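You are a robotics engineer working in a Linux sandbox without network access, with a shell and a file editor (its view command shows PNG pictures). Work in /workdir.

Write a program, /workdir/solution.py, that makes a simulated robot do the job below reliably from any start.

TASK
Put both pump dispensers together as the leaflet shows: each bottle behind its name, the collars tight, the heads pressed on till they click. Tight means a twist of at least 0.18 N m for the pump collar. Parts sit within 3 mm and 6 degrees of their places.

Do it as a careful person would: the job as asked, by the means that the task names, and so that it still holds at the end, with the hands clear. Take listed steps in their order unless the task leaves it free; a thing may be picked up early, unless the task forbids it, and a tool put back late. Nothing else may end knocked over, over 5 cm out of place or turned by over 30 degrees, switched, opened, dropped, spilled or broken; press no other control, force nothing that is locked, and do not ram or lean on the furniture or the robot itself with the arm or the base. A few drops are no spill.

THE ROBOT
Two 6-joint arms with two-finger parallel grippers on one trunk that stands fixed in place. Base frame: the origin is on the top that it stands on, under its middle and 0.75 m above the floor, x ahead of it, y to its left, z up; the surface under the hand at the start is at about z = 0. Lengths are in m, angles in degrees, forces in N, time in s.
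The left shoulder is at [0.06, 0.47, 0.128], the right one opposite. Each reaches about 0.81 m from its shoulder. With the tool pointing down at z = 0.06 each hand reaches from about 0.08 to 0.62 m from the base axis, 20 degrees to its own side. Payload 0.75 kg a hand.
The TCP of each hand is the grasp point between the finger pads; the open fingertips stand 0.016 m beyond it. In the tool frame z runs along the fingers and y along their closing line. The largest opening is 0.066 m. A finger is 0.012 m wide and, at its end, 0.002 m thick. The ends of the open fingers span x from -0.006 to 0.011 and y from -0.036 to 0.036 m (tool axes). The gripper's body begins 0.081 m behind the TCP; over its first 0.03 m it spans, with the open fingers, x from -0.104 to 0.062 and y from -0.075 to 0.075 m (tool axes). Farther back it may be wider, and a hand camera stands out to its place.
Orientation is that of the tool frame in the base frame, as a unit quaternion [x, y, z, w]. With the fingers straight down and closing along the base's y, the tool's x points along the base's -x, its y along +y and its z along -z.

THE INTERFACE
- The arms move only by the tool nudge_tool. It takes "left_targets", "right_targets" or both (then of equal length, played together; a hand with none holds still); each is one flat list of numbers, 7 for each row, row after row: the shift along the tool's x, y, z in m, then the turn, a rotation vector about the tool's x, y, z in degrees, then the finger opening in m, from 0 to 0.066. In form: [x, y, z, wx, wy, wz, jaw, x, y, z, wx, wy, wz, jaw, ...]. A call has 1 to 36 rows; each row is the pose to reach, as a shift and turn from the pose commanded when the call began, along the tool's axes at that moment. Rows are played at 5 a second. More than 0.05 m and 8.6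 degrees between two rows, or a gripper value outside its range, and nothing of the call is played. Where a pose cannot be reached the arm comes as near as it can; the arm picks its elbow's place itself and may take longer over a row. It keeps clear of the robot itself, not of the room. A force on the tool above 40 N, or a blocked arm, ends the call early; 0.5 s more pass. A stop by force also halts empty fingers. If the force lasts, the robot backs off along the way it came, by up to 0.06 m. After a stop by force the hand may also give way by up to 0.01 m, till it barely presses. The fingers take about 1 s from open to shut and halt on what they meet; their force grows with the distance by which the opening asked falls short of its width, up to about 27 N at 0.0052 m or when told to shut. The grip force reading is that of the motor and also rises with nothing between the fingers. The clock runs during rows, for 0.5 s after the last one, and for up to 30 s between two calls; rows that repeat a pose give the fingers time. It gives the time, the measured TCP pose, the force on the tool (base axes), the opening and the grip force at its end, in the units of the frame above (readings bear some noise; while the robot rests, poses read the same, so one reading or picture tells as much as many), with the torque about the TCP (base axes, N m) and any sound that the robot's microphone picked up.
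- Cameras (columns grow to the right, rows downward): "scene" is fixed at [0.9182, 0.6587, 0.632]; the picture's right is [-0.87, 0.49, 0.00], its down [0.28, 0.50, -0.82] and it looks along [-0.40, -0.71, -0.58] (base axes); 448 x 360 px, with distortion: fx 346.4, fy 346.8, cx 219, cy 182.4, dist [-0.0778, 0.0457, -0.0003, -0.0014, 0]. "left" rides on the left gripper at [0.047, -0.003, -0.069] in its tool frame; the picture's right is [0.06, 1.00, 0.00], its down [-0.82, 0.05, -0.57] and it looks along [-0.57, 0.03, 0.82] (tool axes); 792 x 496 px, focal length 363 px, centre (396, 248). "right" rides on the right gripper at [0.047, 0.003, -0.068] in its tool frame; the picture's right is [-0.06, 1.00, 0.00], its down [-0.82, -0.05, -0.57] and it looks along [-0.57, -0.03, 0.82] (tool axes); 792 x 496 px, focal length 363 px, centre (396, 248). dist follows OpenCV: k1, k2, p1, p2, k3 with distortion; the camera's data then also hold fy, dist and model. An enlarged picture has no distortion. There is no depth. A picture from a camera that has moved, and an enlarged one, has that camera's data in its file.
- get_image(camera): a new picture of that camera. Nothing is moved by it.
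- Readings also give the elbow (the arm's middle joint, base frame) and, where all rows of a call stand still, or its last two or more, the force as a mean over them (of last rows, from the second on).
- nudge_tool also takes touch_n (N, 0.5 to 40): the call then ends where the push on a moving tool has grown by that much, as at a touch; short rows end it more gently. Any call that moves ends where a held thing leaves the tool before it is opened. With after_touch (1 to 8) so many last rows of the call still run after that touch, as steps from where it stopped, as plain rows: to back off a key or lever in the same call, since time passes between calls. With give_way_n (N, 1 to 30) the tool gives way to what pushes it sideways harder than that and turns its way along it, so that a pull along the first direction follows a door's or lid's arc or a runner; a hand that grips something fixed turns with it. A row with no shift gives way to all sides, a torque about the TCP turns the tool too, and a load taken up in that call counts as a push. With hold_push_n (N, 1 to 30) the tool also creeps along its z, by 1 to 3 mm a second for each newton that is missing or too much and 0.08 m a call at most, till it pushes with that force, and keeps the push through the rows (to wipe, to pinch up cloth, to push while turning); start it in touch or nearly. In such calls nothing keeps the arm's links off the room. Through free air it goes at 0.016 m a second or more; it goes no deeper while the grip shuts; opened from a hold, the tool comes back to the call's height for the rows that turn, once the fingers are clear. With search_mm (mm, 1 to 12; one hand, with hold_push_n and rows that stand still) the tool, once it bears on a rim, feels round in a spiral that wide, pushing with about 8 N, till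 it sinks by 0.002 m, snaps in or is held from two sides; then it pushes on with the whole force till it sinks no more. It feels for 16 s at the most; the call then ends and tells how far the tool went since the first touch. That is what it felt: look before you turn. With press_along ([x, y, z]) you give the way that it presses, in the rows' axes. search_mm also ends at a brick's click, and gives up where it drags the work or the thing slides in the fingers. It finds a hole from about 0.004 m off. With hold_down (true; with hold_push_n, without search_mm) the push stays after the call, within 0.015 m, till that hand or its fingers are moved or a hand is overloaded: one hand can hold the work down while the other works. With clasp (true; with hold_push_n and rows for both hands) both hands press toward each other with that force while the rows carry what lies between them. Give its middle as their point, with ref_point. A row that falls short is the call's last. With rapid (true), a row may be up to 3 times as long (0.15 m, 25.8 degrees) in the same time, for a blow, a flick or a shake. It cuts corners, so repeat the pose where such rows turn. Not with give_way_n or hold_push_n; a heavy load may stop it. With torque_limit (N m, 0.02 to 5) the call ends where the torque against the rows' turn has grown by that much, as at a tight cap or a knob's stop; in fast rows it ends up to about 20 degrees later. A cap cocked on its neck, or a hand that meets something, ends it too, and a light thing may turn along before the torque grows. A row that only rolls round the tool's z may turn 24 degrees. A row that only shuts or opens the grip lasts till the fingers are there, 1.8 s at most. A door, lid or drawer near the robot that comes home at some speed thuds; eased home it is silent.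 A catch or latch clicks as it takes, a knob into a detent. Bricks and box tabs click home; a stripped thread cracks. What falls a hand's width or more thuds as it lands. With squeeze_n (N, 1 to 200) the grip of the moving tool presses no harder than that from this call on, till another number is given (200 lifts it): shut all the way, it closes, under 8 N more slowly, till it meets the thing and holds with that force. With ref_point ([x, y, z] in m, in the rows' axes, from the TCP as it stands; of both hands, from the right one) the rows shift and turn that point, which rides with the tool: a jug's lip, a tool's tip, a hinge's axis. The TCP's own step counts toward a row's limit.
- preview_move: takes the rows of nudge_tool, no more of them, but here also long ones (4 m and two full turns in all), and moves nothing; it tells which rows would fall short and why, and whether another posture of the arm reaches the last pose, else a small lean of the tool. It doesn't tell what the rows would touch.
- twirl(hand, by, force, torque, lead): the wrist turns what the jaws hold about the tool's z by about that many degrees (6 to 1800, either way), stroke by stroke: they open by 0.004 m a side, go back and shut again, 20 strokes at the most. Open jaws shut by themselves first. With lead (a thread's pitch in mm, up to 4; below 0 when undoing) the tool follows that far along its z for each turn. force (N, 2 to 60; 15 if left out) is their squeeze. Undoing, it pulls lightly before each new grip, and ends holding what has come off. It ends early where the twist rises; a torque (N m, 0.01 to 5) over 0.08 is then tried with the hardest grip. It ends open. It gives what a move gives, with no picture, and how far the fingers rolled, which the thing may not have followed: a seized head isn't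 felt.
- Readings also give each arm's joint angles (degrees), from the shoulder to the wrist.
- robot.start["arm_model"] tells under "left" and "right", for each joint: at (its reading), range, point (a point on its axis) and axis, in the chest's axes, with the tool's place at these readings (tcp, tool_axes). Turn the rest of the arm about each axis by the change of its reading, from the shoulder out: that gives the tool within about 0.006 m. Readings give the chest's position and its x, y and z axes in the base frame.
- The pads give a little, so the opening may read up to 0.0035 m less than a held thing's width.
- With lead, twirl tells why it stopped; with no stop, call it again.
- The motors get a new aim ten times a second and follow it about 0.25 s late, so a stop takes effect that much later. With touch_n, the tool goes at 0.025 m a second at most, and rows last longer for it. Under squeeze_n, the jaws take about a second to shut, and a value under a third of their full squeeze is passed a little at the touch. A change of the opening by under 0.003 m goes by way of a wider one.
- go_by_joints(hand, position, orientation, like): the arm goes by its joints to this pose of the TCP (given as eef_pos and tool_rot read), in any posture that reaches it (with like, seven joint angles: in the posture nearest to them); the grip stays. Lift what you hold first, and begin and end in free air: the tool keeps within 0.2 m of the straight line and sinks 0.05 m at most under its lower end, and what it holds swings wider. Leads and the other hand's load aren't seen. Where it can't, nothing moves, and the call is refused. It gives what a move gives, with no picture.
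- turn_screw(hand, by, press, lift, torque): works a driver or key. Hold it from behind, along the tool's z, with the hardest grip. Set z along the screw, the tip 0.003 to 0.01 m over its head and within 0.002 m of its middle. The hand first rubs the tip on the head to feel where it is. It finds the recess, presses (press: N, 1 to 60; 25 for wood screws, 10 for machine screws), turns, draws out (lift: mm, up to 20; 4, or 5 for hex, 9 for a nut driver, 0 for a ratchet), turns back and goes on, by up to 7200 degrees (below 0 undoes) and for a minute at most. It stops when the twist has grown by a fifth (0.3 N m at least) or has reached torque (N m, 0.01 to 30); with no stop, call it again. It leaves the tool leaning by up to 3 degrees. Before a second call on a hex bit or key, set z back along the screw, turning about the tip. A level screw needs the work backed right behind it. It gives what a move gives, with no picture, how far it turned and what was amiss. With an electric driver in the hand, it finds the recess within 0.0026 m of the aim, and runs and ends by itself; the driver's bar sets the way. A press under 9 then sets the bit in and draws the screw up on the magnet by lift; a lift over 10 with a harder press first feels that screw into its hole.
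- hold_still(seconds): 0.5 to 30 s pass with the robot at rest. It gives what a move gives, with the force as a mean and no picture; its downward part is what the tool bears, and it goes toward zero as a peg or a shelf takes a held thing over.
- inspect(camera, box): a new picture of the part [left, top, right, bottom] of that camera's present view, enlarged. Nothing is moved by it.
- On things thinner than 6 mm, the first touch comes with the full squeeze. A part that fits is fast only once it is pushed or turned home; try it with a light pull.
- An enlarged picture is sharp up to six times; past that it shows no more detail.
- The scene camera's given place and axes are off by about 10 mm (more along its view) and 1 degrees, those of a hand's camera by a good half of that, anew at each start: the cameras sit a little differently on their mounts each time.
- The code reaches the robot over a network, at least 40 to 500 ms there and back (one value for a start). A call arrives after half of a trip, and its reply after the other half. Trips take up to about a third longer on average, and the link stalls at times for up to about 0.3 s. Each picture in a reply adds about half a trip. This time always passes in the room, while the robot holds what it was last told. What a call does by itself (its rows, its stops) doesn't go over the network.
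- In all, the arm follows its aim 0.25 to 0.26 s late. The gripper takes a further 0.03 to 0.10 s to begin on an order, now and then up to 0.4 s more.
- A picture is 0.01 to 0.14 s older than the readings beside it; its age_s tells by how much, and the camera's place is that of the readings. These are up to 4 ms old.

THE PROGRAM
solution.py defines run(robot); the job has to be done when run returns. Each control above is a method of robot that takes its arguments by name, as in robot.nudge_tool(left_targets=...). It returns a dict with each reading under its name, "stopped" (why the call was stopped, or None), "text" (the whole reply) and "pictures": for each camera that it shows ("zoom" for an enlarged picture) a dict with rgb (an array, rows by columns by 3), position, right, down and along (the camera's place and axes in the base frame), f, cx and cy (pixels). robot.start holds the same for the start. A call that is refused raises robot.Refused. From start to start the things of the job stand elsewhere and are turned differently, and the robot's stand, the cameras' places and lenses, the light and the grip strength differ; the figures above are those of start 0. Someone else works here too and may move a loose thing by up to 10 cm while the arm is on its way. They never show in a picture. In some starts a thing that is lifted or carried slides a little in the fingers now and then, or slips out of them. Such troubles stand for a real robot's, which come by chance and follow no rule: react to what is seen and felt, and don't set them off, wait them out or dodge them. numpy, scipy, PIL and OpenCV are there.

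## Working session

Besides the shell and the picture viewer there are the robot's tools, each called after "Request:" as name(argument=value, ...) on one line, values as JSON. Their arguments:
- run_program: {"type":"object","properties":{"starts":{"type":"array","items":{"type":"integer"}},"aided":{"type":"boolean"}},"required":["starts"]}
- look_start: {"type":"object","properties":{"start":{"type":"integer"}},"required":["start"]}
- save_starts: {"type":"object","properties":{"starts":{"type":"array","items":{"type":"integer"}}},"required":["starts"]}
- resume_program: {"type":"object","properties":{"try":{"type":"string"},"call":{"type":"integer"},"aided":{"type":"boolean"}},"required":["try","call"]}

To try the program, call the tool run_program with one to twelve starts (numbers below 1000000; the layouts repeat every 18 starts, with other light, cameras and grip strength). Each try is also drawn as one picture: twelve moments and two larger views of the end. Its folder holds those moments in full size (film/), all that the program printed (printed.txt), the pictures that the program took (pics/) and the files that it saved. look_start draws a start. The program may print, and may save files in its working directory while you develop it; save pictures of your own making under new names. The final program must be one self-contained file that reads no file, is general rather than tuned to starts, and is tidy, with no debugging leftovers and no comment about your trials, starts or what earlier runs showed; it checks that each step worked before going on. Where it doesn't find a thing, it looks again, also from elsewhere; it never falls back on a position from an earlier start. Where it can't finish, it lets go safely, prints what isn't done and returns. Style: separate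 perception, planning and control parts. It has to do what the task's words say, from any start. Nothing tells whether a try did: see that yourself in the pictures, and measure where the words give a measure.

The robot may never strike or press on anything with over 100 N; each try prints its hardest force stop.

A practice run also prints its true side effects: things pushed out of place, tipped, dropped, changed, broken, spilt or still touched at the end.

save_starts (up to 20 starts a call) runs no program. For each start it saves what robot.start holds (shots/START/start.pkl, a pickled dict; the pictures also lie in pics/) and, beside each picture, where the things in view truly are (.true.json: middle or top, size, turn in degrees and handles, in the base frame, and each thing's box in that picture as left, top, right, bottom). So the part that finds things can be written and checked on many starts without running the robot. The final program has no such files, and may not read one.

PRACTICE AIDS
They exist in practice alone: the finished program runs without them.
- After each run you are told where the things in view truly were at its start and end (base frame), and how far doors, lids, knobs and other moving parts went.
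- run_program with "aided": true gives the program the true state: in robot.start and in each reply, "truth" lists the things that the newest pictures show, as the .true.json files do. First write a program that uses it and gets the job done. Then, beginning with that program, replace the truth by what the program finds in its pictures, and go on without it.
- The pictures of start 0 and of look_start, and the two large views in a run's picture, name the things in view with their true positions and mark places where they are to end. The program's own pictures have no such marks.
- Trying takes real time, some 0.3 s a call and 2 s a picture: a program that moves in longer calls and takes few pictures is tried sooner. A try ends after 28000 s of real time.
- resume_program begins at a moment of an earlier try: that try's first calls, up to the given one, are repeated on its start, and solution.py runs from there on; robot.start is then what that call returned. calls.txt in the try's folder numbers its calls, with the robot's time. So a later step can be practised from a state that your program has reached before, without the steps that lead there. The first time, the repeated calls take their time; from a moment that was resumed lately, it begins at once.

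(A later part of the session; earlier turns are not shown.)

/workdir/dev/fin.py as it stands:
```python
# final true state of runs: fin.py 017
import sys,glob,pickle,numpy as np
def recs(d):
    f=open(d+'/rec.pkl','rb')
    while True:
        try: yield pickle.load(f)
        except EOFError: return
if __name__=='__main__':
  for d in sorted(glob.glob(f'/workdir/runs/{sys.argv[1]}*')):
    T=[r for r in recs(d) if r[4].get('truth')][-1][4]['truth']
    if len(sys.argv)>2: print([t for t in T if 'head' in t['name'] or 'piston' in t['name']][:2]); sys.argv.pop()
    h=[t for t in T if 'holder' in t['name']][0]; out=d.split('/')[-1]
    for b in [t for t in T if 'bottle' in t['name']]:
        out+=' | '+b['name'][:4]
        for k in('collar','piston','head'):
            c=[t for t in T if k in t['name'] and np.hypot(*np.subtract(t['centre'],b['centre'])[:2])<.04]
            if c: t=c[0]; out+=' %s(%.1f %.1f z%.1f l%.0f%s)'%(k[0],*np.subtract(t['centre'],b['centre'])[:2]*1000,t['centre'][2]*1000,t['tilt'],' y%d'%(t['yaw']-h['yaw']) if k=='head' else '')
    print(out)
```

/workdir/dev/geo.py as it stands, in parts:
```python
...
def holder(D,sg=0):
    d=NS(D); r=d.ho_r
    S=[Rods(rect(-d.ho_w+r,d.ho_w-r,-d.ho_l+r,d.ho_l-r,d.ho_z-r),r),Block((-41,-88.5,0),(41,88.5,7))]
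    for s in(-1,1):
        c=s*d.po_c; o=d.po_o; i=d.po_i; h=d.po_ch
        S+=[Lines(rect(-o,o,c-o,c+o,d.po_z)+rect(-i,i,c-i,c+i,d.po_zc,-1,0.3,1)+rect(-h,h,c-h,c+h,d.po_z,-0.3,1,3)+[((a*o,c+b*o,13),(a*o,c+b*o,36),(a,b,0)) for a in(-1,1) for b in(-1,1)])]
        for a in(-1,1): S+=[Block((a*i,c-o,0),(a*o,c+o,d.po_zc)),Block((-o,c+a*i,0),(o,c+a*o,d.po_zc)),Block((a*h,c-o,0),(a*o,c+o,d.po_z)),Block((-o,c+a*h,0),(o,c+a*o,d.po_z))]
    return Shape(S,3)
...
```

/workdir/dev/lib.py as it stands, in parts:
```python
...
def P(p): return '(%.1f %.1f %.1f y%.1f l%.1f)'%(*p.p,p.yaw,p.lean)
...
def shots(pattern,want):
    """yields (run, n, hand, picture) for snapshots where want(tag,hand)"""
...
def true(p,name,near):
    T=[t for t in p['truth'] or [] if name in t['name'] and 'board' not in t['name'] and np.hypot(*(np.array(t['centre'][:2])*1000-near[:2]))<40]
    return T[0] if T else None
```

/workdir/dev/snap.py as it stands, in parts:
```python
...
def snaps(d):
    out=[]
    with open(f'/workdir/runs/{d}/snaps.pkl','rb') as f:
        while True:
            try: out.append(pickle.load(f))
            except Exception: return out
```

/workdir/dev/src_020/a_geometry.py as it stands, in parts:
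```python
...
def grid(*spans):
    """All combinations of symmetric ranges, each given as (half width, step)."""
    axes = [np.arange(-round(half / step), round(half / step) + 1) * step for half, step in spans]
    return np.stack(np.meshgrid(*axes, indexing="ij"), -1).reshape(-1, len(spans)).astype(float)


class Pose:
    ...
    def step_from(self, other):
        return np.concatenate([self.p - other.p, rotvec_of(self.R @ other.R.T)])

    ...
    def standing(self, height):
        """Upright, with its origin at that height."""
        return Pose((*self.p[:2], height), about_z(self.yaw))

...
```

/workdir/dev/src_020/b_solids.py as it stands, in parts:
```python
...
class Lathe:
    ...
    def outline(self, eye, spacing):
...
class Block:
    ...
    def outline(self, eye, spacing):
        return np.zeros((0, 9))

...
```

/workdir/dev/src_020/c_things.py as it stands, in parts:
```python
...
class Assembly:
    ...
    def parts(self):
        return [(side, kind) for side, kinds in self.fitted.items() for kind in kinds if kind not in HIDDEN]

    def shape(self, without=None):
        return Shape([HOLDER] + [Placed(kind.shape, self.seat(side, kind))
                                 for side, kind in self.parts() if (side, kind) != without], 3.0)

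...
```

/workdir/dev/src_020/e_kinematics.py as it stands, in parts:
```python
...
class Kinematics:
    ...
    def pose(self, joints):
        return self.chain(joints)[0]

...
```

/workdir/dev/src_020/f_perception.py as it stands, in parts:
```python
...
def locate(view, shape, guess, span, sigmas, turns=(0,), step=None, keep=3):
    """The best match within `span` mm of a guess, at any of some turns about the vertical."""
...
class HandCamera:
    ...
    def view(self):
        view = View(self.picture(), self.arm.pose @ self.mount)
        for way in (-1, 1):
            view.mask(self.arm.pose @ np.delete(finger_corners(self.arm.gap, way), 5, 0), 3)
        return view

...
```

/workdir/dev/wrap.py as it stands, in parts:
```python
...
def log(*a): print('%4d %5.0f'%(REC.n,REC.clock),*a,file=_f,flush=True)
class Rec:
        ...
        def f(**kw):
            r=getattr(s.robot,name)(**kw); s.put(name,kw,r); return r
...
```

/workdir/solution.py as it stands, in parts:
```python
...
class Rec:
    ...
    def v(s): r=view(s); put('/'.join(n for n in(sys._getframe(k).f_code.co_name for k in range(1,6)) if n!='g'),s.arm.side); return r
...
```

```bash
cd /workdir/dev; cat > sp.py <<'E'
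import sys; run=sys.argv[1]; sys.argv=['x']
from fin import recs
import glob,numpy as np
for d in sorted(glob.glob(f'/workdir/runs/{run}*')):
    out={'r':[], 'l':[]}
    for r in recs(d):
        T=r[4].get('truth') or []
        for t in T:
            if ('spring' in t['name'] and .09<t['centre'][2]<.11 or 'piston' in t['name'] and .13<t['centre'][2]<.14) and abs(t['centre'][1])<.1:
                s='r' if t['centre'][1]<-.005 else 'l'; e=(t['name'][5],int(t['yaw']) if 'spr' in t['name'] else 0,t['tilt'])
                prev=[x for x in out[s] if x[0]==e[0]]
                if not prev or prev[-1]!=e: out[s].append(e)
    for s in 'rl': print(d[-2:],s,' '.join('S%d/%d'%e[1:] if e[0]=='s' else 'p%d'%e[2] for e in out[s][:14]))
E
python3 sp.py 021;python3 sp.py 020; python3 sp.py 017
```

```text
29 r 
29 l 
33 r S-57/4 p4 S-58/3 p3 S-59/3 S-58/3 S-59/3 S-58/3 S-56/3 p1 p6 p7 p4 S-56/2
33 l S-118/2 p2 S-119/2 S-121/0 p0 S-124/0 S-125/0 S-125/1 p1 p4 S-124/1 p1 S-125/1 S-125/2
39 r S-60/2 p2 p3 p4 p3 p4 p5 p2 p5 p4 p2 p6 p4 p5
39 l S-115/4 p4 S-119/3 p3 S-121/3 S-121/4 p4 S-122/4 S-121/5 p5 S-120/5 S-122/5 S-120/5 S-120/4
40 r S-69/5 S-69/4 p4 S-68/3 p3 S-69/3 p4 S-69/4 S-68/4 S-68/3 p3 S-69/3 S-68/3 S-67/3
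40 l S-115/3 S-116/3 p3 S-116/2 p2 S-117/3 p3 S-118/2 p2 S-116/2 S-117/3 p3 S-117/2 p2
42 r S-70/3 S-69/3 p3 S-71/3 S-73/3 S-71/3 S-73/3 S-70/3 p4 p3 p4 p3 S-71/3 p2
42 l S-124/1 S-127/1 p1 S-135/0 p0 S-135/1 p1 S-136/1 S-135/1 S-136/1 S-138/2 p3 S-138/1 p2
44 r S-65/2 S-65/3 p3 S-64/2 p2 S-64/1 p1 S-65/1 S-65/2 p2 S-63/2 S-64/2 S-65/3 p3
44 l S-124/3 S-126/3 p3 S-125/3 S-126/3 S-128/3 S-127/3 S-126/3 S-127/3 S-128/3 S-127/4 p4 S-125/3 p3
46 r S-67/1 S-68/0 p0 S-69/1 p1 S-71/0 p0 S-70/2 p2 S-71/2 S-70/1 p1 S-71/1 S-70/2
46 l S-111/2 S-110/2 p2 S-110/1 p1 S-111/2 p2 S-109/1 p1 S-109/2 p2 S-108/2 S-108/1 p1
48 r S-59/3 S-59/2 p2 S-58/2 S-59/2 S-58/2 S-58/1 p1 S-58/2 p2 S-57/2 S-57/3 p3 S-57/2
48 l S-136/4 p3 p1 p2 p1 p2 p1 p6 p1 p2 p5 p4 p0 p2
49 r S-72/3 p8 p9 p2 p1 p2 p3 p2 p3 p4 p7 p3 p4 p3
49 l S-112/3 p3 p4 S-112/4 S-113/2 p2 S-113/1 p1 S-114/1 S-115/1 S-116/1 S-115/0 p0 S-115/1
50 r S-65/3 p3 S-66/2 p2 S-67/2 S-67/1 p1 S-67/2 p2 S-67/1 p1 S-67/2 p2 S-66/1
50 l S-108/3 S-107/3 p3 S-106/2 p2 S-109/1 p1 S-108/1 S-109/1 S-109/2 p2 S-109/1 p1 S-109/2
52 r S-72/3 p10 p9 S-71/2 p2 S-73/2 S-72/2 S-71/2 S-68/3 p3 S-69/3 p1 p5 p3
52 l S-120/4 S-120/2 p2 S-121/2 S-119/2 S-118/2 S-117/2 S-115/1 p1 S-116/1 S-115/2 p2 p7 S-116/1
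53 r S-64/3 p3 p1 p0 p1 p0 p1 p0 p1 p2 p3 p2 p3 p4
53 l S-121/2 S-119/1 p1 S-118/1 S-122/2 p2 S-121/3 p3 S-122/3 S-121/3 S-121/4 p4 S-121/3 p3
18 r S-67/2 p3 S-68/2 p2 S-69/1 p1 S-68/1 S-67/1 S-66/1 S-66/2 p2 S-68/2 S-67/2 S-67/3
18 l S-109/3 S-108/3 p8 p3 S-109/3 S-110/3 S-109/3 S-110/3 S-109/3 S-108/3 p1 p3
19 r S-67/3 S-67/2 p2 S-66/1 p1 S-67/0 p0 S-66/1 p1 S-66/0 p0 S-64/0 S-62/2 p2
19 l S-111/1 p1 S-110/1 S-111/2 p2 S-111/1 p1 S-110/2 p2 S-110/1 p1 S-111/2 p2 S-110/1
20 r S-74/2 S-75/2 p2 S-73/3 p3 S-75/3 S-76/3 S-77/3 S-78/3 S-79/3 S-80/3 S-77/3 S-78/3 S-78/2
20 l S-110/4 S-110/3 p3 S-109/3 S-110/3 p1 S-111/2 p2 S-112/2 S-112/3 p3 S-111/3 S-110/3 S-111/3
21 r S-60/3 S-61/3 p3 S-67/3 S-67/2 p2 S-68/3 p3 S-67/3 S-68/3 S-69/3 p4 p3 S-69/4
21 l S-106/0 S-106/1 p1 S-107/3 p3 S-108/4 p4 S-109/5 p5 S-109/4 p4 S-109/5 p5 S-109/4
23 r S-80/3 p9 S-84/4 p4 S-86/4 S-87/4 S-88/5 p5 S-87/5 S-88/5 S-87/5 S-87/4 p1 p6
23 l S-123/3 p3 S-122/3 S-125/3 S-124/3 S-125/3 S-126/3 S-125/3 S-126/3 S-126/2 p2 S-126/3 p3
25 r S-64/3 p2 p1 p2 p1 p2
25 l S-120/4 S-120/2 p2 S-120/3 p3 S-119/3 S-121/2 p2 S-123/2 S-122/2 S-121/2 S-120/2 S-119/0 p0
27 r S-74/2 p2 S-82/3 p3 S-84/3 S-83/3 S-84/3 S-83/3 S-84/3 p5 S-83/3 p4 p8 p7
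27 l S-110/2 S-110/1 p1 S-111/0 p0 S-111/1 p1 S-110/1 S-109/1 S-107/2 p2 S-108/2 S-108/3 p3
29 r S-71/2 p2 p4 p5 p4 p5 p4 p3 p7 p8 S-113/3 p7 S-112/3 S-109/3
29 l S-112/3 p3 S-114/3 S-112/3 S-113/3 S-112/3 p5 p1 p3
32 r S-66/3 S-67/3 p3 S-65/1 p1 S-66/1 S-65/1 S-65/2 p2 S-64/1 p1 S-64/2 p2 S-64/1
32 l S-112/3 S-113/3 p3 S-114/3 S-112/2 p2 S-111/1 p1 S-113/1 S-114/2 p2 S-114/1 p1 S-115/1
33 r 
33 l 
34 r S-67/3 S-66/3 p3 S-67/2 p2 S-67/3 p3 S-66/3 S-66/2 p2 S-65/3 p3 S-65/2 p2
34 l S-131/3 p3 S-135/2 p2 S-136/2 p3 S-137/2 p2 S-135/3 p3 S-136/3 S-137/3 S-135/3 p4
35 r S-70/4 S-71/3 p3 S-74/3 S-75/3 S-76/3 S-75/3 S-76/3 S-75/3 S-76/3 S-77/3 S-75/3 S-77/3 S-76/3
35 l S-126/3 S-125/3 p3 S-126/3 S-125/3 p4 S-125/4 S-125/3 p5 p3 p6 S-124/3 p7 S-124/4
10 r S-67/3 S-68/2 p7 p2 S-67/1 p1 S-67/2 p2 S-66/2 S-67/2 S-66/3 p3 S-65/2 p2
10 l S-115/3 S-114/3 p3 S-116/3 S-117/3 S-116/3 p2 S-115/3 p7 S-126/3
12 r S-61/1 S-62/1 p1 S-62/2 p2 S-63/2 S-64/2 S-63/2 S-62/2 S-62/1 p1 S-63/2 p2 S-62/2
12 l S-110/2 p2 S-110/1 p1 S-111/1 S-111/2 p2 S-110/1 p1 S-109/1 S-108/1 S-107/2 S-108/3 p3
13 r S-70/1 S-68/0 p0 S-69/3 p2 S-70/3 p3 S-69/3 S-68/3 S-67/2 S-67/3 S-67/4 p4 p5
13 l S-123/3 p3 S-122/3 S-122/1 p1 S-121/1 S-122/1 S-121/2 p2 S-122/1 p1 S-120/1 S-120/2 p2
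t3 r S-64/3 p3 S-63/3 S-66/3 S-65/4 p4 S-64/4 S-64/3 p3 S-64/4 p4 S-65/4 S-63/4 S-63/5
t3 l S-118/2 S-118/0 p0 S-118/1 p1 S-119/1 S-124/2 p2 S-126/2 S-125/2 S-125/1 p1 S-125/2 p2
t4 r S-58/3 p3 S-59/1 p1 S-61/2 p2 S-61/1 p1 S-62/2 p2 S-62/1 p1 S-63/2 p2
t4 l S-113/4 S-112/4 p4 S-112/3 p3 S-114/3 S-113/1 p1 S-113/2 p2 S-114/2 S-113/2 S-114/2 S-113/3
t5 r S-58/3 p3 S-60/1 p1 S-59/1 S-58/1 S-57/2 p2 S-57/1 p1 S-56/3 S-57/1 S-56/1 S-57/1
t5 l S-123/2 p2 S-122/2 S-122/3 p3 S-124/2 p2 S-123/2 S-124/2 S-124/3 p3 S-123/3 S-121/3 S-121/2
t6 r S-64/2 S-64/1 p1 S-64/2 p2 S-66/2 S-66/1 p1 S-66/2 p2 S-65/2 S-64/1 p1 S-65/1
t6 l S-117/2 p2 S-116/2 S-123/2 S-125/2 S-125/1 S-124/2 S-123/2 S-122/2 S-120/3 S-119/2 S-118/1 S-119/2 p3
t8 r S-61/4 p4 S-61/3 p3 S-60/2 p2 S-59/2 S-59/3 p3 S-58/2 p2 S-58/3 p3 S-56/3
t8 l S-120/2 S-120/0 p0 S-120/2 p2 S-122/1 p1 S-123/1 S-124/2 p2 S-123/2 S-124/2 S-125/2 S-124/2
```

```bash
cd /workdir/dev; cat > reg.py <<'E'
import glob,numpy as np
from scipy.optimize import least_squares
np.set_printoptions(precision=2,suppress=True,linewidth=200)
D=[];K=[]
for d in sorted(glob.glob('/workdir/runs/021_*')):
    for l in open(d+'/log.txt'):
        if 'REPORT' in l:
            w=l.split(); v=np.array(w[5:],float)
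            if v[6]>=0 and w[4]=='late': D.append([*v,1 if w[3]=='right' else -1]); K.append(d[-2:]+w[3][0])
D=np.array(D);K=np.array(K)
lean=np.c_[D[:,4],-D[:,3]]; off=D[:,:2]+np.radians(lean)*11; s=D[:,8]
def est(x): return np.linalg.norm(x[0]*lean+x[1]*off+np.c_[x[2]+0*s,x[3]*s],axis=1)
for name,m in(('lean',[1,0,0,0]),('lean+b',[1,0,1,1]),('off+b',[0,1,1,1]),('both',[1,1,0,0]),('both+b',[1,1,1,1])):
    m=np.array(m); f=least_squares(lambda x:est(x*m)-D[:,6],np.array([.5,.5,0,0])); print(name,f.x*m,f.fun.std(),np.percentile(f.fun,[1,5,95,99]))
e=np.linalg.norm(lean,axis=1)
for lo in np.arange(0,7,.5):
    m=(e>=lo)&(e<lo+.5); print(lo,np.bincount(D[m,6].astype(int),minlength=10),np.bincount(D[m,7].astype(int),minlength=10))
E
python3 reg.py; grep -h "see_head" /workdir/runs/020*/log.txt | cut -c1-170 | head -50
```

```text
lean [1.18 0.   0.   0.  ] 1.1467308554533189 [-2.15 -1.74  1.79  2.88]
lean+b [ 0.94 -0.    1.51 -0.72] 0.9155481129273908 [-1.98 -1.57  1.54  2.34]
off+b [ 0.    1.33  1.52 -0.09] 0.9730755434291414 [-2.19 -1.54  1.58  2.15]
both [0.61 0.82 0.   0.  ] 1.0979762094226295 [-2.4  -1.6   1.8   2.54]
both+b [ 0.57  0.54  1.52 -0.48] 0.8738729371607646 [-1.79 -1.39  1.53  2.05]
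 671  1123 see_head right [ 2.2   0.12  0.04 -2.07  4.64  1.52] c(427 -36 z105..133 y-164 l0) p(428 -35 z116..162 y-102 l7) h(446 -37 z148..175 y-13 l5) h(439 9 z0..38 y-
 686  1147 see_head right [-0.13 -0.21  0.01 -2.1   1.67  0.61] c(427 -36 z105..133 y-164 l0) p(426 -36 z116..161 y-101 l3) h(443 -39 z150..175 y-14 l3) h(439 9 z0..38 y-
 692  1159 see_head left [-1.   -0.12  0.    1.42 -0.24 -2.95] c(450 53 z105..133 y-223 l0) p(450 52 z116..161 y-142 l3) h(465 46 z151..174 y-18 l2) h(439 9 z0..38 y-14 l
 661  1274 see_head right [ 2.1  -3.42  0.1   5.12  5.79 -1.2 ] c(452 -24 z105..133 y-155 l0) p(454 -25 z116..162 y-206 l8) h(471 -24 z148..177 y14 l8) h(440 21 z0..38 y1
 683  1310 see_head right [-0.73 -1.48  0.    0.98 -0.64  0.09] c(452 -24 z105..133 y-155 l0) p(452 -24 z116..161 y-205 l3) h(467 -21 z152..175 y15 l1) h(440 21 z0..38 y1
 689  1323 see_head left [ 1.08 -0.74  0.   -0.54  0.   -0.46] c(428 66 z105..133 y-209 l0) p(429 66 z116..161 y-235 l2) h(444 69 z152..175 y14 l1) h(440 21 z0..38 y15 l0
 677  1101 see_head right [ 0.02  0.06  0.01 -1.87  1.41 -0.71] c(566 -61 z105..133 y-131 l0) p(567 -61 z116..161 y-140 l2) h(581 -52 z150..175 y30 l3) h(543 -21 z0..38 y
 683  1112 see_head left [1.38 0.37 0.01 0.28 2.   0.92] c(519 18 z105..133 y-189 l0) p(520 19 z116..161 y-170 l3) h(535 27 z150..174 y32 l2) h(543 -21 z0..38 y31 l0) 1.6
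 684  1088 see_head right [ 0.98  1.19  0.01 -1.51  1.43 -0.  ] c(644 -43 z105..133 y-154 l0) p(644 -43 z116..161 y-159 l3) h(660 -37 z150..175 y17 l3) h(631 2 z0..38 y16
 690  1099 see_head left [ 2.67  0.35  0.03 -0.27  4.01  1.46] c(618 46 z105..133 y-204 l0) p(620 46 z116..162 y-245 l7) h(637 51 z148..175 y17 l5) h(631 2 z0..38 y16 l0)
 706  1123 see_head left [ 2.36  0.07  0.03 -0.96  3.89 -0.46] c(618 46 z105..133 y-204 l0) p(619 46 z116..162 y-247 l7) h(637 50 z148..175 y15 l5) h(631 2 z0..38 y16 l0)
 720  1146 see_head left [ 1.16  0.51  0.   -1.51 -0.58 -1.49] c(618 46 z105..133 y-204 l0) p(619 46 z116..161 y-249 l4) h(635 50 z151..174 y14 l1) h(631 2 z0..38 y16 l0)
 614  1029 see_head right [-0.04  2.46  0.07 -6.19  2.2   2.81] c(476 -66 z105..133 y-128 l0) p(476 -64 z115..162 y-67 l7) h(490 -53 z147..176 y35 l7) h(452 -27 z0..38 y3
 628  1050 see_head right [-0.34  2.57  0.06 -5.49  1.86  0.21] c(476 -66 z105..133 y-129 l0) p(476 -65 z116..162 y-70 l6) h(490 -54 z147..176 y33 l6) h(452 -27 z0..38 y3
 647  1076 see_head right [-1.52  0.97  0.01 -1.48 -1.19 -0.25] c(476 -66 z105..133 y-129 l0) p(476 -66 z116..161 y-70 l3) h(488 -56 z151..174 y32 l2) h(452 -27 z0..38 y3
 653  1087 see_head left [-0.38 -0.1   0.01  1.52 -1.38 -0.03] c(428 13 z105..133 y-172 l0) p(429 13 z116..161 y-171 l3) h(442 20 z151..176 y31 l2) h(452 -27 z0..38 y32 l
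 596  1045 see_head right [-0.29 -1.07  0.    0.54  1.64  0.21] c(476 -42 z105..133 y-174 l0) p(476 -43 z116..161 y-172 l2) h(492 -46 z151..174 y-11 l2) h(485 3 z0..38 y-
 602  1056 see_head left [ 0.83  0.69  0.   -0.34  1.47 -2.19] c(494 48 z105..133 y-225 l0) p(495 48 z116..161 y-265 l2) h(511 45 z151..174 y-14 l2) h(485 3 z0..38 y-12 l
 615  1264 see_head right [ 1.54 -2.93  0.06  3.66  4.77  0.2 ] c(411 -57 z105..133 y-184 l0) p(412 -58 z116..162 y-124 l7) h(428 -66 z147..175 y-22 l6) h(428 -14 z0..38 
 629  1292 see_head right [ 1.35 -1.31  0.01  1.57  2.2  -0.08] c(411 -57 z105..133 y-184 l0) p(411 -57 z116..161 y-125 l5) h(427 -64 z150..175 y-22 l3) h(428 -14 z0..38 
 635  1306 see_head left [ 0.23 -0.4   0.   -0.44 -0.21 -1.74] c(445 28 z105..133 y-227 l0) p(446 28 z117..161 y-217 l1) h(460 21 z151..174 y-24 l1) h(428 -14 z0..38 y-22
 611  1214 see_head right [ 2.31 -3.3   0.06  2.3   5.53 -1.39] c(518 -108 z105..133 y-162 l0) p(519 -110 z116..162 y-95 l8) h(538 -112 z147..176 y-2 l6) h(519 -63 z0..38
 625  1240 see_head right [ 1.95 -1.18  0.04  0.68  4.92  0.38] c(518 -109 z105..133 y-162 l0) p(519 -109 z116..161 y-93 l6) h(537 -109 z148..175 y0 l5) h(519 -63 z0..38 
 637  1264 see_head right [ 0.91 -0.98  0.02 -1.13  3.68  0.4 ] c(518 -109 z105..133 y-162 l0) p(518 -109 z116..161 y-94 l4) h(536 -108 z149..175 y0 l4) h(519 -63 z0..38 
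 650  1290 see_head right [ 1.7  -1.52  0.08 -1.32  6.59  0.48] c(518 -109 z105..133 y-162 l0) p(519 -109 z116..162 y-95 l7) h(537 -109 z147..176 y0 l7) h(519 -63 z0..38 
 665  1317 see_head right [ 1.75 -1.32  0.05 -0.09  5.4   0.85] c(518 -109 z105..133 y-162 l0) p(519 -109 z116..161 y-94 l6) h(537 -109 z148..175 y0 l5) h(519 -63 z0..38 
 687  1354 see_head right [ 2.21 -0.8   0.08 -1.92  6.62  0.25] c(518 -109 z105..133 y-162 l0) p(519 -109 z116..162 y-96 l7) h(538 -109 z146..175 y0 l7) h(519 -63 z0..38 
 705  1390 see_head right [ 1.18 -0.22  0.03 -2.22  3.87  0.33] c(518 -109 z105..133 y-162 l0) p(518 -109 z116..161 y-97 l4) h(536 -109 z149..175 y0 l4) h(519 -63 z0..38 
 720  1417 see_head right [ 0.99 -1.43  0.03 -1.07  4.27  0.48] c(518 -109 z105..133 y-162 l0) p(519 -109 z116..161 y-97 l5) h(536 -109 z148..175 y0 l4) h(519 -63 z0..38 
 737  1446 see_head right [ 2.26 -1.17  0.08 -1.76  6.65 -0.05] c(518 -109 z105..133 y-162 l0) p(519 -109 z116..162 y-99 l8) h(538 -109 z146..176 y0 l7) h(519 -63 z0..38 
 750  1471 see_head right [ 1.36 -1.09  0.05 -1.67  4.98  0.45] c(518 -109 z105..133 y-162 l0) p(519 -109 z116..161 y-99 l5) h(536 -109 z148..175 y0 l5) h(519 -63 z0..38 
 764  1498 see_head right [ 1.15  0.15  0.02 -0.35  3.24  0.71] c(518 -109 z105..133 y-162 l0) p(518 -109 z116..161 y-99 l4) h(536 -109 z149..175 y0 l3) h(519 -63 z0..38 
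 770  1511 see_head left [ 2.49  0.08  0.05  2.02  5.19 -0.65] c(518 -16 z105..133 y-214 l0) p(520 -16 z116..162 y-191 l7) h(538 -18 z147..175 y-1 l6) h(519 -63 z0..38 y0
 787  1542 see_head left [ 2.04 -0.3   0.05  1.53  5.51  0.31] c(518 -16 z105..133 y-214 l0) p(520 -17 z116..162 y-191 l7) h(538 -18 z147..175 y-1 l6) h(519 -63 z0..38 y0
 801  1569 see_head left [ 0.45  0.78  0.01  1.39  2.13 -0.01] c(519 -16 z105..133 y-214 l0) p(519 -16 z116..161 y-193 l3) h(536 -17 z150..175 y-1 l3) h(519 -63 z0..38 y0
 666  1131 see_head right [ 1.45 -3.42  0.07  4.24  4.69 -1.31] c(608 -108 z105..133 y-179 l0) p(609 -109 z115..162 y-175 l8) h(627 -114 z147..176 y-8 l7) h(613 -62 z0..3
 679  1152 see_head right [-2.05 -0.13  0.01 -1.65 -1.89 -1.96] c(608 -108 z105..133 y-178 l0) p(607 -108 z116..161 y-176 l2) h(622 -110 z151..176 y-8 l2) h(613 -62 z0..3
 685  1163 see_head left [ 1.86  1.    0.12  0.83  8.38 -1.37] c(618 -17 z105..133 y-235 l0) p(620 -17 z116..162 y-201 l9) h(639 -19 z145..175 y-8 l9) h(613 -62 z0..38 y-
 717  1215 see_head left [ 3.01  3.02  0.01  1.73  1.79 15.23] c(617 -17 z105..133 y-235 l0) p(619 -16 z115..162 y-184 l8) h(637 -12 z151..175 y10 l3) h(613 -62 z0..38 y-
 653  1072 see_head right [-0.51 -1.8   0.    0.18  0.31 -2.19] c(548 -31 z105..133 y-164 l0) p(548 -31 z116..161 y-98 l2) h(564 -32 z151..174 y0 l1) h(547 15 z0..38 y1 l
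 659  1083 see_head left [ 2.36  1.61  0.05 -2.86  4.41  0.45] c(545 61 z105..133 y-211 l0) p(547 62 z116..162 y-186 l6) h(565 63 z148..175 y2 l6) h(547 15 z0..38 y1 l0) 
 672  1103 see_head left [ 2.01  1.49  0.03 -2.82  2.91  0.65] c(545 61 z105..133 y-211 l0) p(546 62 z116..162 y-187 l5) h(564 63 z149..175 y2 l4) h(547 15 z0..38 y1 l0) 
 689  1127 see_head left [ 2.09  1.53  0.03 -3.04  2.72 -0.2 ] c(545 61 z105..133 y-211 l0) p(547 61 z116..162 y-188 l5) h(564 63 z149..175 y1 l4) h(547 15 z0..38 y1 l0) 
 703  1149 see_head left [ 1.24  1.38  0.03 -3.25  2.27  1.35] c(545 60 z105..133 y-211 l0) p(546 61 z116..161 y-187 l4) h(563 62 z149..175 y2 l4) h(547 15 z0..38 y1 l0) 
 718  1172 see_head left [ 1.66 -0.58  0.02  0.47  3.65  1.07] c(545 60 z105..133 y-211 l0) p(546 60 z116..161 y-187 l5) h(564 59 z148..175 y2 l5) h(547 15 z0..38 y1 l0) 
 627  1155 see_head right [-0.44 -0.65  0.    1.18 -0.28 -0.8 ] c(539 -55 z105..133 y-168 l0) p(539 -55 z116..161 y-164 l3) h(554 -55 z152..174 y3 l1) h(536 -9 z0..38 y3 
 633  1167 see_head left [ 2.15  2.71  0.06 -3.43  4.79  0.88] c(533 38 z105..133 y-219 l0) p(534 38 z116..162 y-194 l7) h(552 41 z148..175 y4 l6) h(536 -9 z0..38 y3 l0) 
 651  1196 see_head left [ 1.32  1.02  0.02 -1.76  2.48  0.28] c(533 38 z105..133 y-219 l0) p(534 38 z116..161 y-195 l4) h(551 39 z150..175 y4 l3) h(536 -9 z0..38 y3 l0) Traceback (most recent call last):
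  File "/workdir/dev/reg.py", line 17, in <module>
    m=(e>=lo)&(e<lo+.5); print(lo,np.bincount(D[m,6].astype(int),minlength=10),np.bincount(D[m,7].astype(int),minlength=10))
                                                                               ~~~~~~~~~~~^^^^^^^^^^^^^^^^^^^^^^^^^^^^^^^^^
ValueError: 'list' argument must have no negative elements
```

```bash
cd /workdir/runs; grep -n -B3 -A1 "TROUBLE" 021_start29/log.txt | cut -c1-200 | head -30; echo; grep -n -B2 "TROUBLE" 021_start33/log.txt | cut -c1-200 | head -16
```

```text
132- 216   401 see_held held ball [425.3 48.0 z154.1 y-17.9 l23.9] sc 0.68 n 23 TRUE(427 47 z152..167 y-197 l11) at [ 4.37 -0.18 10.05] gap 10.4 
133- 216   401 locate see_holder holder (430.7 1.4 -0.6 y2.4 l0.5) sc 0.52 n 363 TRUE(432 1 z0..38 y2 l0) 
134- 216   401 match_fitted guide barrel [427.5 48.6 z21.7 y2.4 l1.0] sc 0.73 n 182 TRUE(429 48 z22..129 y-209 l0) 
135: 216   401 TROUBLE the left arm does not reach that far
136- 220   410 see_held held ball [421.8 53.1 z138.6 y-18.6 l34.2] sc 0.58 n 45 TRUE(429 45 z146..162 y-199 l18) at [14.78 -0.01 19.97] gap 10.4 
137- 220   410 locate see_holder holder (430.8 1.8 0.6 y2.1 l0.1) sc 0.54 n 377 TRUE(432 1 z0..38 y2 l0) 
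138- 220   410 match_fitted guide barrel [426.7 49.1 z22.3 y2.1 l2.0] sc 0.67 n 157 TRUE(429 48 z22..129 y-209 l0) 
139: 220   410 TROUBLE the left arm does not reach that far
140- 224   420 see_held held ball [442.3 29.6 z157.7 y-18.3 l64.8] sc 0.59 n 24 TRUE(442 31 z156..171 y-197 l15) at [ 1.74 -0.09 14.73] gap 10.4 
141- 224   420 locate see_holder holder (431.2 1.8 0.4 y1.9 l0.2) sc 0.55 n 336 TRUE(432 1 z0..38 y2 l0) 
142- 224   420 match_fitted guide barrel [427.8 48.7 z22.4 y1.9 l0.4] sc 0.84 n 91 TRUE(429 48 z22..129 y-209 l0) 
143: 224   420 TROUBLE the left arm does not reach that far
144: 226   426 TROUBLE the left arm does not reach that far
145: 228   430 TROUBLE the left arm does not reach that far
146: 230   433 TROUBLE the left arm does not reach that far
147- 230   433 Traceback (most recent call last):

14-  41    75 plan_slide right [-29.1 -45.8  29. ] tilt 56 w 7 share 1.0 from (624.0 -45.3 0.0 y5.9 l0.0) to (445.0 -5.0 0.0 y0.0 l0.0) 
15-  43    81 locate see_holder holder (624.9 -33.1 0.4 y6.0 l1.4) sc 0.47 n 462 TRUE(614 -45 z0..38 y6 l0) 
16:  43    81 TROUBLE the holder has moved
--
19-  52   104 plan_slide right [-29.1 -45.8  29. ] tilt 56 w 7 share 1.0 from (624.0 -45.0 0.0 y5.9 l0.0) to (445.0 -5.0 0.0 y0.0 l0.0) 
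20-  54   109 locate see_holder holder (625.1 -34.3 0.5 y6.0 l1.3) sc 0.47 n 463 TRUE(614 -45 z0..38 y6 l0) 
21:  54   109 TROUBLE the holder has moved
--
24-  63   132 plan_slide right [-29.1 -45.8  29. ] tilt 56 w 7 share 1.0 from (623.9 -44.9 0.0 y5.9 l0.0) to (445.0 -5.0 0.0 y0.0 l0.0) 
25-  65   138 locate see_holder holder (626.4 -39.9 0.6 y5.5 l1.2) sc 0.47 n 458 TRUE(614 -45 z0..38 y6 l0) 
26:  65   138 TROUBLE the holder has moved
--
29-  74   160 plan_slide right [-29.1 -45.8  29. ] tilt 56 w 7 share 1.0 from (623.9 -44.9 0.0 y5.9 l0.0) to (445.0 -5.0 0.0 y0.0 l0.0) 
30-  76   166 locate see_holder holder (626.1 -33.2 -0.9 y5.6 l0.3) sc 0.48 n 455 TRUE(614 -45 z0..38 y6 l0) 
31:  76   166 TROUBLE the holder has moved
--
```

```bash
cd /workdir/dev; cat > t1.py <<'E'
from lib import *
import time
for d,n,h,p in shots('02[01]',lambda t,h:t.startswith(('grip_holder','slide'))):
    b=h.bench; v=h.camera.view(); shape,guess=b.assembly.shape(),b.holder.standing(0)
    if len(v.outline(shape,guess)[0])<100: continue
    out=[]
    for sig,keep in(((1.5,.5,.5),3),((5,2,2),5)):
        t=time.time(); m=locate(v,shape,guess,20,(10,10,*sig,2),grid((20/3,3))[:,0],keep=keep); out.append(m)
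    if out[0].score<.56 or np.abs(out[0].pose.step_from(out[1].pose)).max()>1.5: print(d,n,h.side[0],len(b.assembly.parts()),*['%s %.2f'%(P(m.pose),m.score) for m in out],np.array(true(p,'holder',guess.p)['centre'][:2])*1000)
E
timeout 550 python3 t1.py
```

```text
(no output)
```

```bash
cd /workdir/dev; python3 - <<'E'
from snap import *
import collections
print(collections.Counter(t for n,t,s,d in snaps('021_start33')).most_common(40))
E
```

```text
[('<genexpr>/v/see_held/see_seat', 86), ('<genexpr>/v/see_fitted/report/trial', 50), ('park', 47), ('<genexpr>/v/see_part/reach_for/take', 32), ('<genexpr>/v/see_fitted/tighten/add', 25), ('<genexpr>/v/trial/insist/main', 18), ('<genexpr>/v/see_fitted/check/add', 12), ('<genexpr>/v/search_holder/find_holder', 10), ('<genexpr>/v/see_tray/survey_tray/assemble', 8), ('<genexpr>/v/grip_holder/bring_holder', 6), ('<genexpr>/v/level_by_holder/size_up_holder/insist', 2), ('<genexpr>/v/see_part/size_up_part/reach_for', 2), ('<genexpr>/v/see_fitted/check/tighten', 2), ('<genexpr>/v/slide/bring_holder/assemble', 1), ('<genexpr>/v/slide/bring_holder/return_holder', 1)]
```

```bash
cd /workdir/dev; sed -i "s#t.startswith(('grip_holder','slide'))#'bring_holder' in t and 'search' not in t#" t1.py; timeout 570 python3 t1.py
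```

```text
020_start18 650 r 12 (455.0 -8.4 0.4 y-1.1 l0.5) 0.52 (455.0 -8.4 0.4 y-1.1 l0.5) 0.52 [453.  -9.]
020_start18 664 r 12 (441.3 9.9 -0.5 y-15.2 l0.2) 0.47 (441.3 9.9 -0.5 y-15.2 l0.2) 0.47 [439.   9.]
020_start19 654 r 12 (444.3 20.9 1.2 y15.1 l0.6) 0.46 (444.3 21.0 1.2 y15.0 l0.7) 0.46 [440.  21.]
020_start20 51 l 0 (453.2 -12.8 0.4 y8.2 l1.9) 0.35 (457.4 -12.1 0.5 y7.3 l3.7) 0.39 [452. -11.]
020_start20 661 l 12 (452.6 3.0 -0.8 y5.0 l0.9) 0.54 (452.5 3.1 -0.8 y5.0 l0.9) 0.54 [447.   2.]
020_start20 670 l 12 (546.8 -21.5 -0.4 y29.7 l0.9) 0.56 (546.8 -21.5 -0.5 y29.7 l0.9) 0.55 [543. -21.]
020_start21 663 l 12 (444.1 -7.4 -0.1 y3.3 l0.4) 0.51 (444.1 -7.4 -0.1 y3.4 l0.4) 0.51 [442.  -8.]
020_start21 677 l 12 (634.7 3.0 -0.8 y17.6 l0.9) 0.48 (634.8 3.1 -0.8 y17.7 l1.0) 0.48 [631.   2.]
020_start23 594 r 12 (436.8 -1.9 0.3 y2.3 l0.3) 0.48 (436.6 -2.2 0.1 y2.6 l0.6) 0.48 [440.  -2.]
020_start23 607 r 12 (448.2 -28.3 -0.1 y32.2 l1.1) 0.46 (447.3 -25.8 1.3 y31.8 l0.6) 0.46 [452. -27.]
020_start25 589 r 12 (487.6 1.9 0.1 y-11.1 l0.6) 0.54 (487.5 1.8 0.1 y-11.1 l0.6) 0.54 [485.   3.]
020_start27 599 l 12 (442.1 -0.1 0.5 y-3.5 l0.6) 0.50 (442.1 0.1 0.4 y-3.5 l0.6) 0.50 [446.   0.]
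020_start29 594 r 12 (445.6 -7.1 0.2 y0.3 l0.2) 0.42 (445.3 -7.8 -0.4 y0.5 l0.7) 0.44 [446.  -8.]
020_start29 604 r 12 (518.0 -63.2 -0.7 y-0.1 l0.6) 0.45 (518.0 -63.3 -0.8 y-0.1 l0.7) 0.45 [519. -63.]
020_start32 659 r 12 (621.5 -62.8 -0.3 y-6.6 l1.0) 0.48 (621.3 -63.2 -0.5 y-6.6 l1.3) 0.49 [613. -62.]
020_start35 611 r 12 (446.4 -6.4 -1.0 y2.5 l0.5) 0.55 (446.4 -6.4 -1.0 y2.5 l0.5) 0.56 [446.  -6.]
020_start35 620 r 12 (537.1 -10.4 0.1 y2.0 l1.0) 0.40 (537.1 -10.3 0.1 y2.0 l1.1) 0.40 [536.  -9.]
021_start33 42 r 0 (624.9 -33.1 0.4 y6.0 l1.4) 0.47 (626.2 -43.4 3.2 y6.0 l0.6) 0.81 [614. -45.]
021_start33 53 r 0 (625.1 -34.3 0.5 y6.0 l1.3) 0.47 (626.3 -43.5 3.2 y6.0 l0.6) 0.83 [614. -45.]
021_start33 64 r 0 (626.4 -39.9 0.6 y5.5 l1.2) 0.47 (625.9 -43.6 2.8 y5.9 l0.6) 0.80 [614. -45.]
021_start33 75 r 0 (626.1 -33.2 -0.9 y5.6 l0.3) 0.48 (626.4 -43.5 3.1 y5.9 l0.6) 0.83 [614. -45.]
021_start33 1010 r 12 (452.5 -6.5 0.1 y1.6 l0.8) 0.48 (452.4 -6.7 0.1 y1.6 l0.9) 0.48 [442.  -5.]
021_start33 1019 r 12 (594.0 -42.8 1.1 y2.0 l0.4) 0.46 (594.0 -42.8 1.0 y2.0 l0.4) 0.45 [583. -42.]
021_start39 962 l 12 (439.2 -7.9 -0.6 y-0.3 l0.5) 0.49 (439.3 -7.9 -0.7 y-0.3 l0.6) 0.49 [437.  -8.]
021_start39 976 l 12 (599.3 0.3 -0.8 y6.4 l0.3) 0.49 (599.3 0.3 -0.8 y6.4 l0.3) 0.49 [598.   0.]
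021_start40 964 r 12 (458.9 -6.1 0.9 y0.6 l0.4) 0.49 (459.1 -5.6 1.7 y0.4 l0.3) 0.51 [447.  -5.]
021_start40 974 r 12 (499.0 25.7 1.3 y1.6 l0.8) 0.42 (499.0 25.7 1.3 y1.6 l0.8) 0.42 [488.  25.]
021_start42 907 r 12 (432.1 -12.2 0.9 y0.4 l0.5) 0.55 (432.0 -11.9 1.0 y0.5 l0.6) 0.56 [431. -13.]
021_start44 987 r 12 (480.6 -5.0 -0.1 y-0.1 l0.5) 0.48 (480.3 -5.0 -0.1 y0.1 l0.6) 0.48 [480.  -4.]
021_start46 952 r 12 (454.0 -15.1 -0.3 y-5.9 l0.6) 0.53 (454.0 -15.2 -0.4 y-5.9 l0.6) 0.52 [452. -14.]
021_start46 962 r 12 (484.2 -7.6 0.2 y-3.0 l0.4) 0.52 (484.3 -7.6 0.2 y-3.1 l0.4) 0.52 [482.  -7.]
021_start48 908 r 12 (442.0 -3.6 0.1 y-0.4 l0.3) 0.47 (442.4 -2.3 0.9 y-0.6 l0.9) 0.48 [437.  -5.]
021_start48 921 r 12 (453.1 -7.4 0.8 y9.0 l0.6) 0.45 (453.0 -7.3 0.8 y9.0 l0.6) 0.45 [448.  -8.]
021_start49 940 r 12 (452.9 -3.3 1.5 y1.4 l0.4) 0.48 (452.8 -3.3 1.5 y1.5 l0.4) 0.48 [447.  -3.]
021_start49 950 r 12 (567.9 -47.3 0.2 y6.6 l0.8) 0.47 (567.4 -47.6 0.3 y7.1 l0.7) 0.47 [561. -46.]
021_start52 885 r 12 (442.7 -8.5 0.1 y1.7 l0.9) 0.53 (442.8 -8.6 0.1 y1.7 l1.0) 0.52 [446.  -7.]
021_start52 894 r 12 (512.3 12.8 0.9 y3.2 l0.5) 0.49 (512.2 12.8 0.9 y3.2 l0.5) 0.49 [517.  12.]
021_start53 909 r 12 (444.6 -7.4 0.0 y0.6 l0.8) 0.48 (444.5 -7.4 0.0 y0.6 l0.8) 0.49 [445.  -7.]
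021_start53 918 r 12 (503.9 -6.2 -0.9 y2.6 l0.6) 0.48 (503.9 -6.2 -0.9 y2.6 l0.6) 0.48 [504.  -4.]
```

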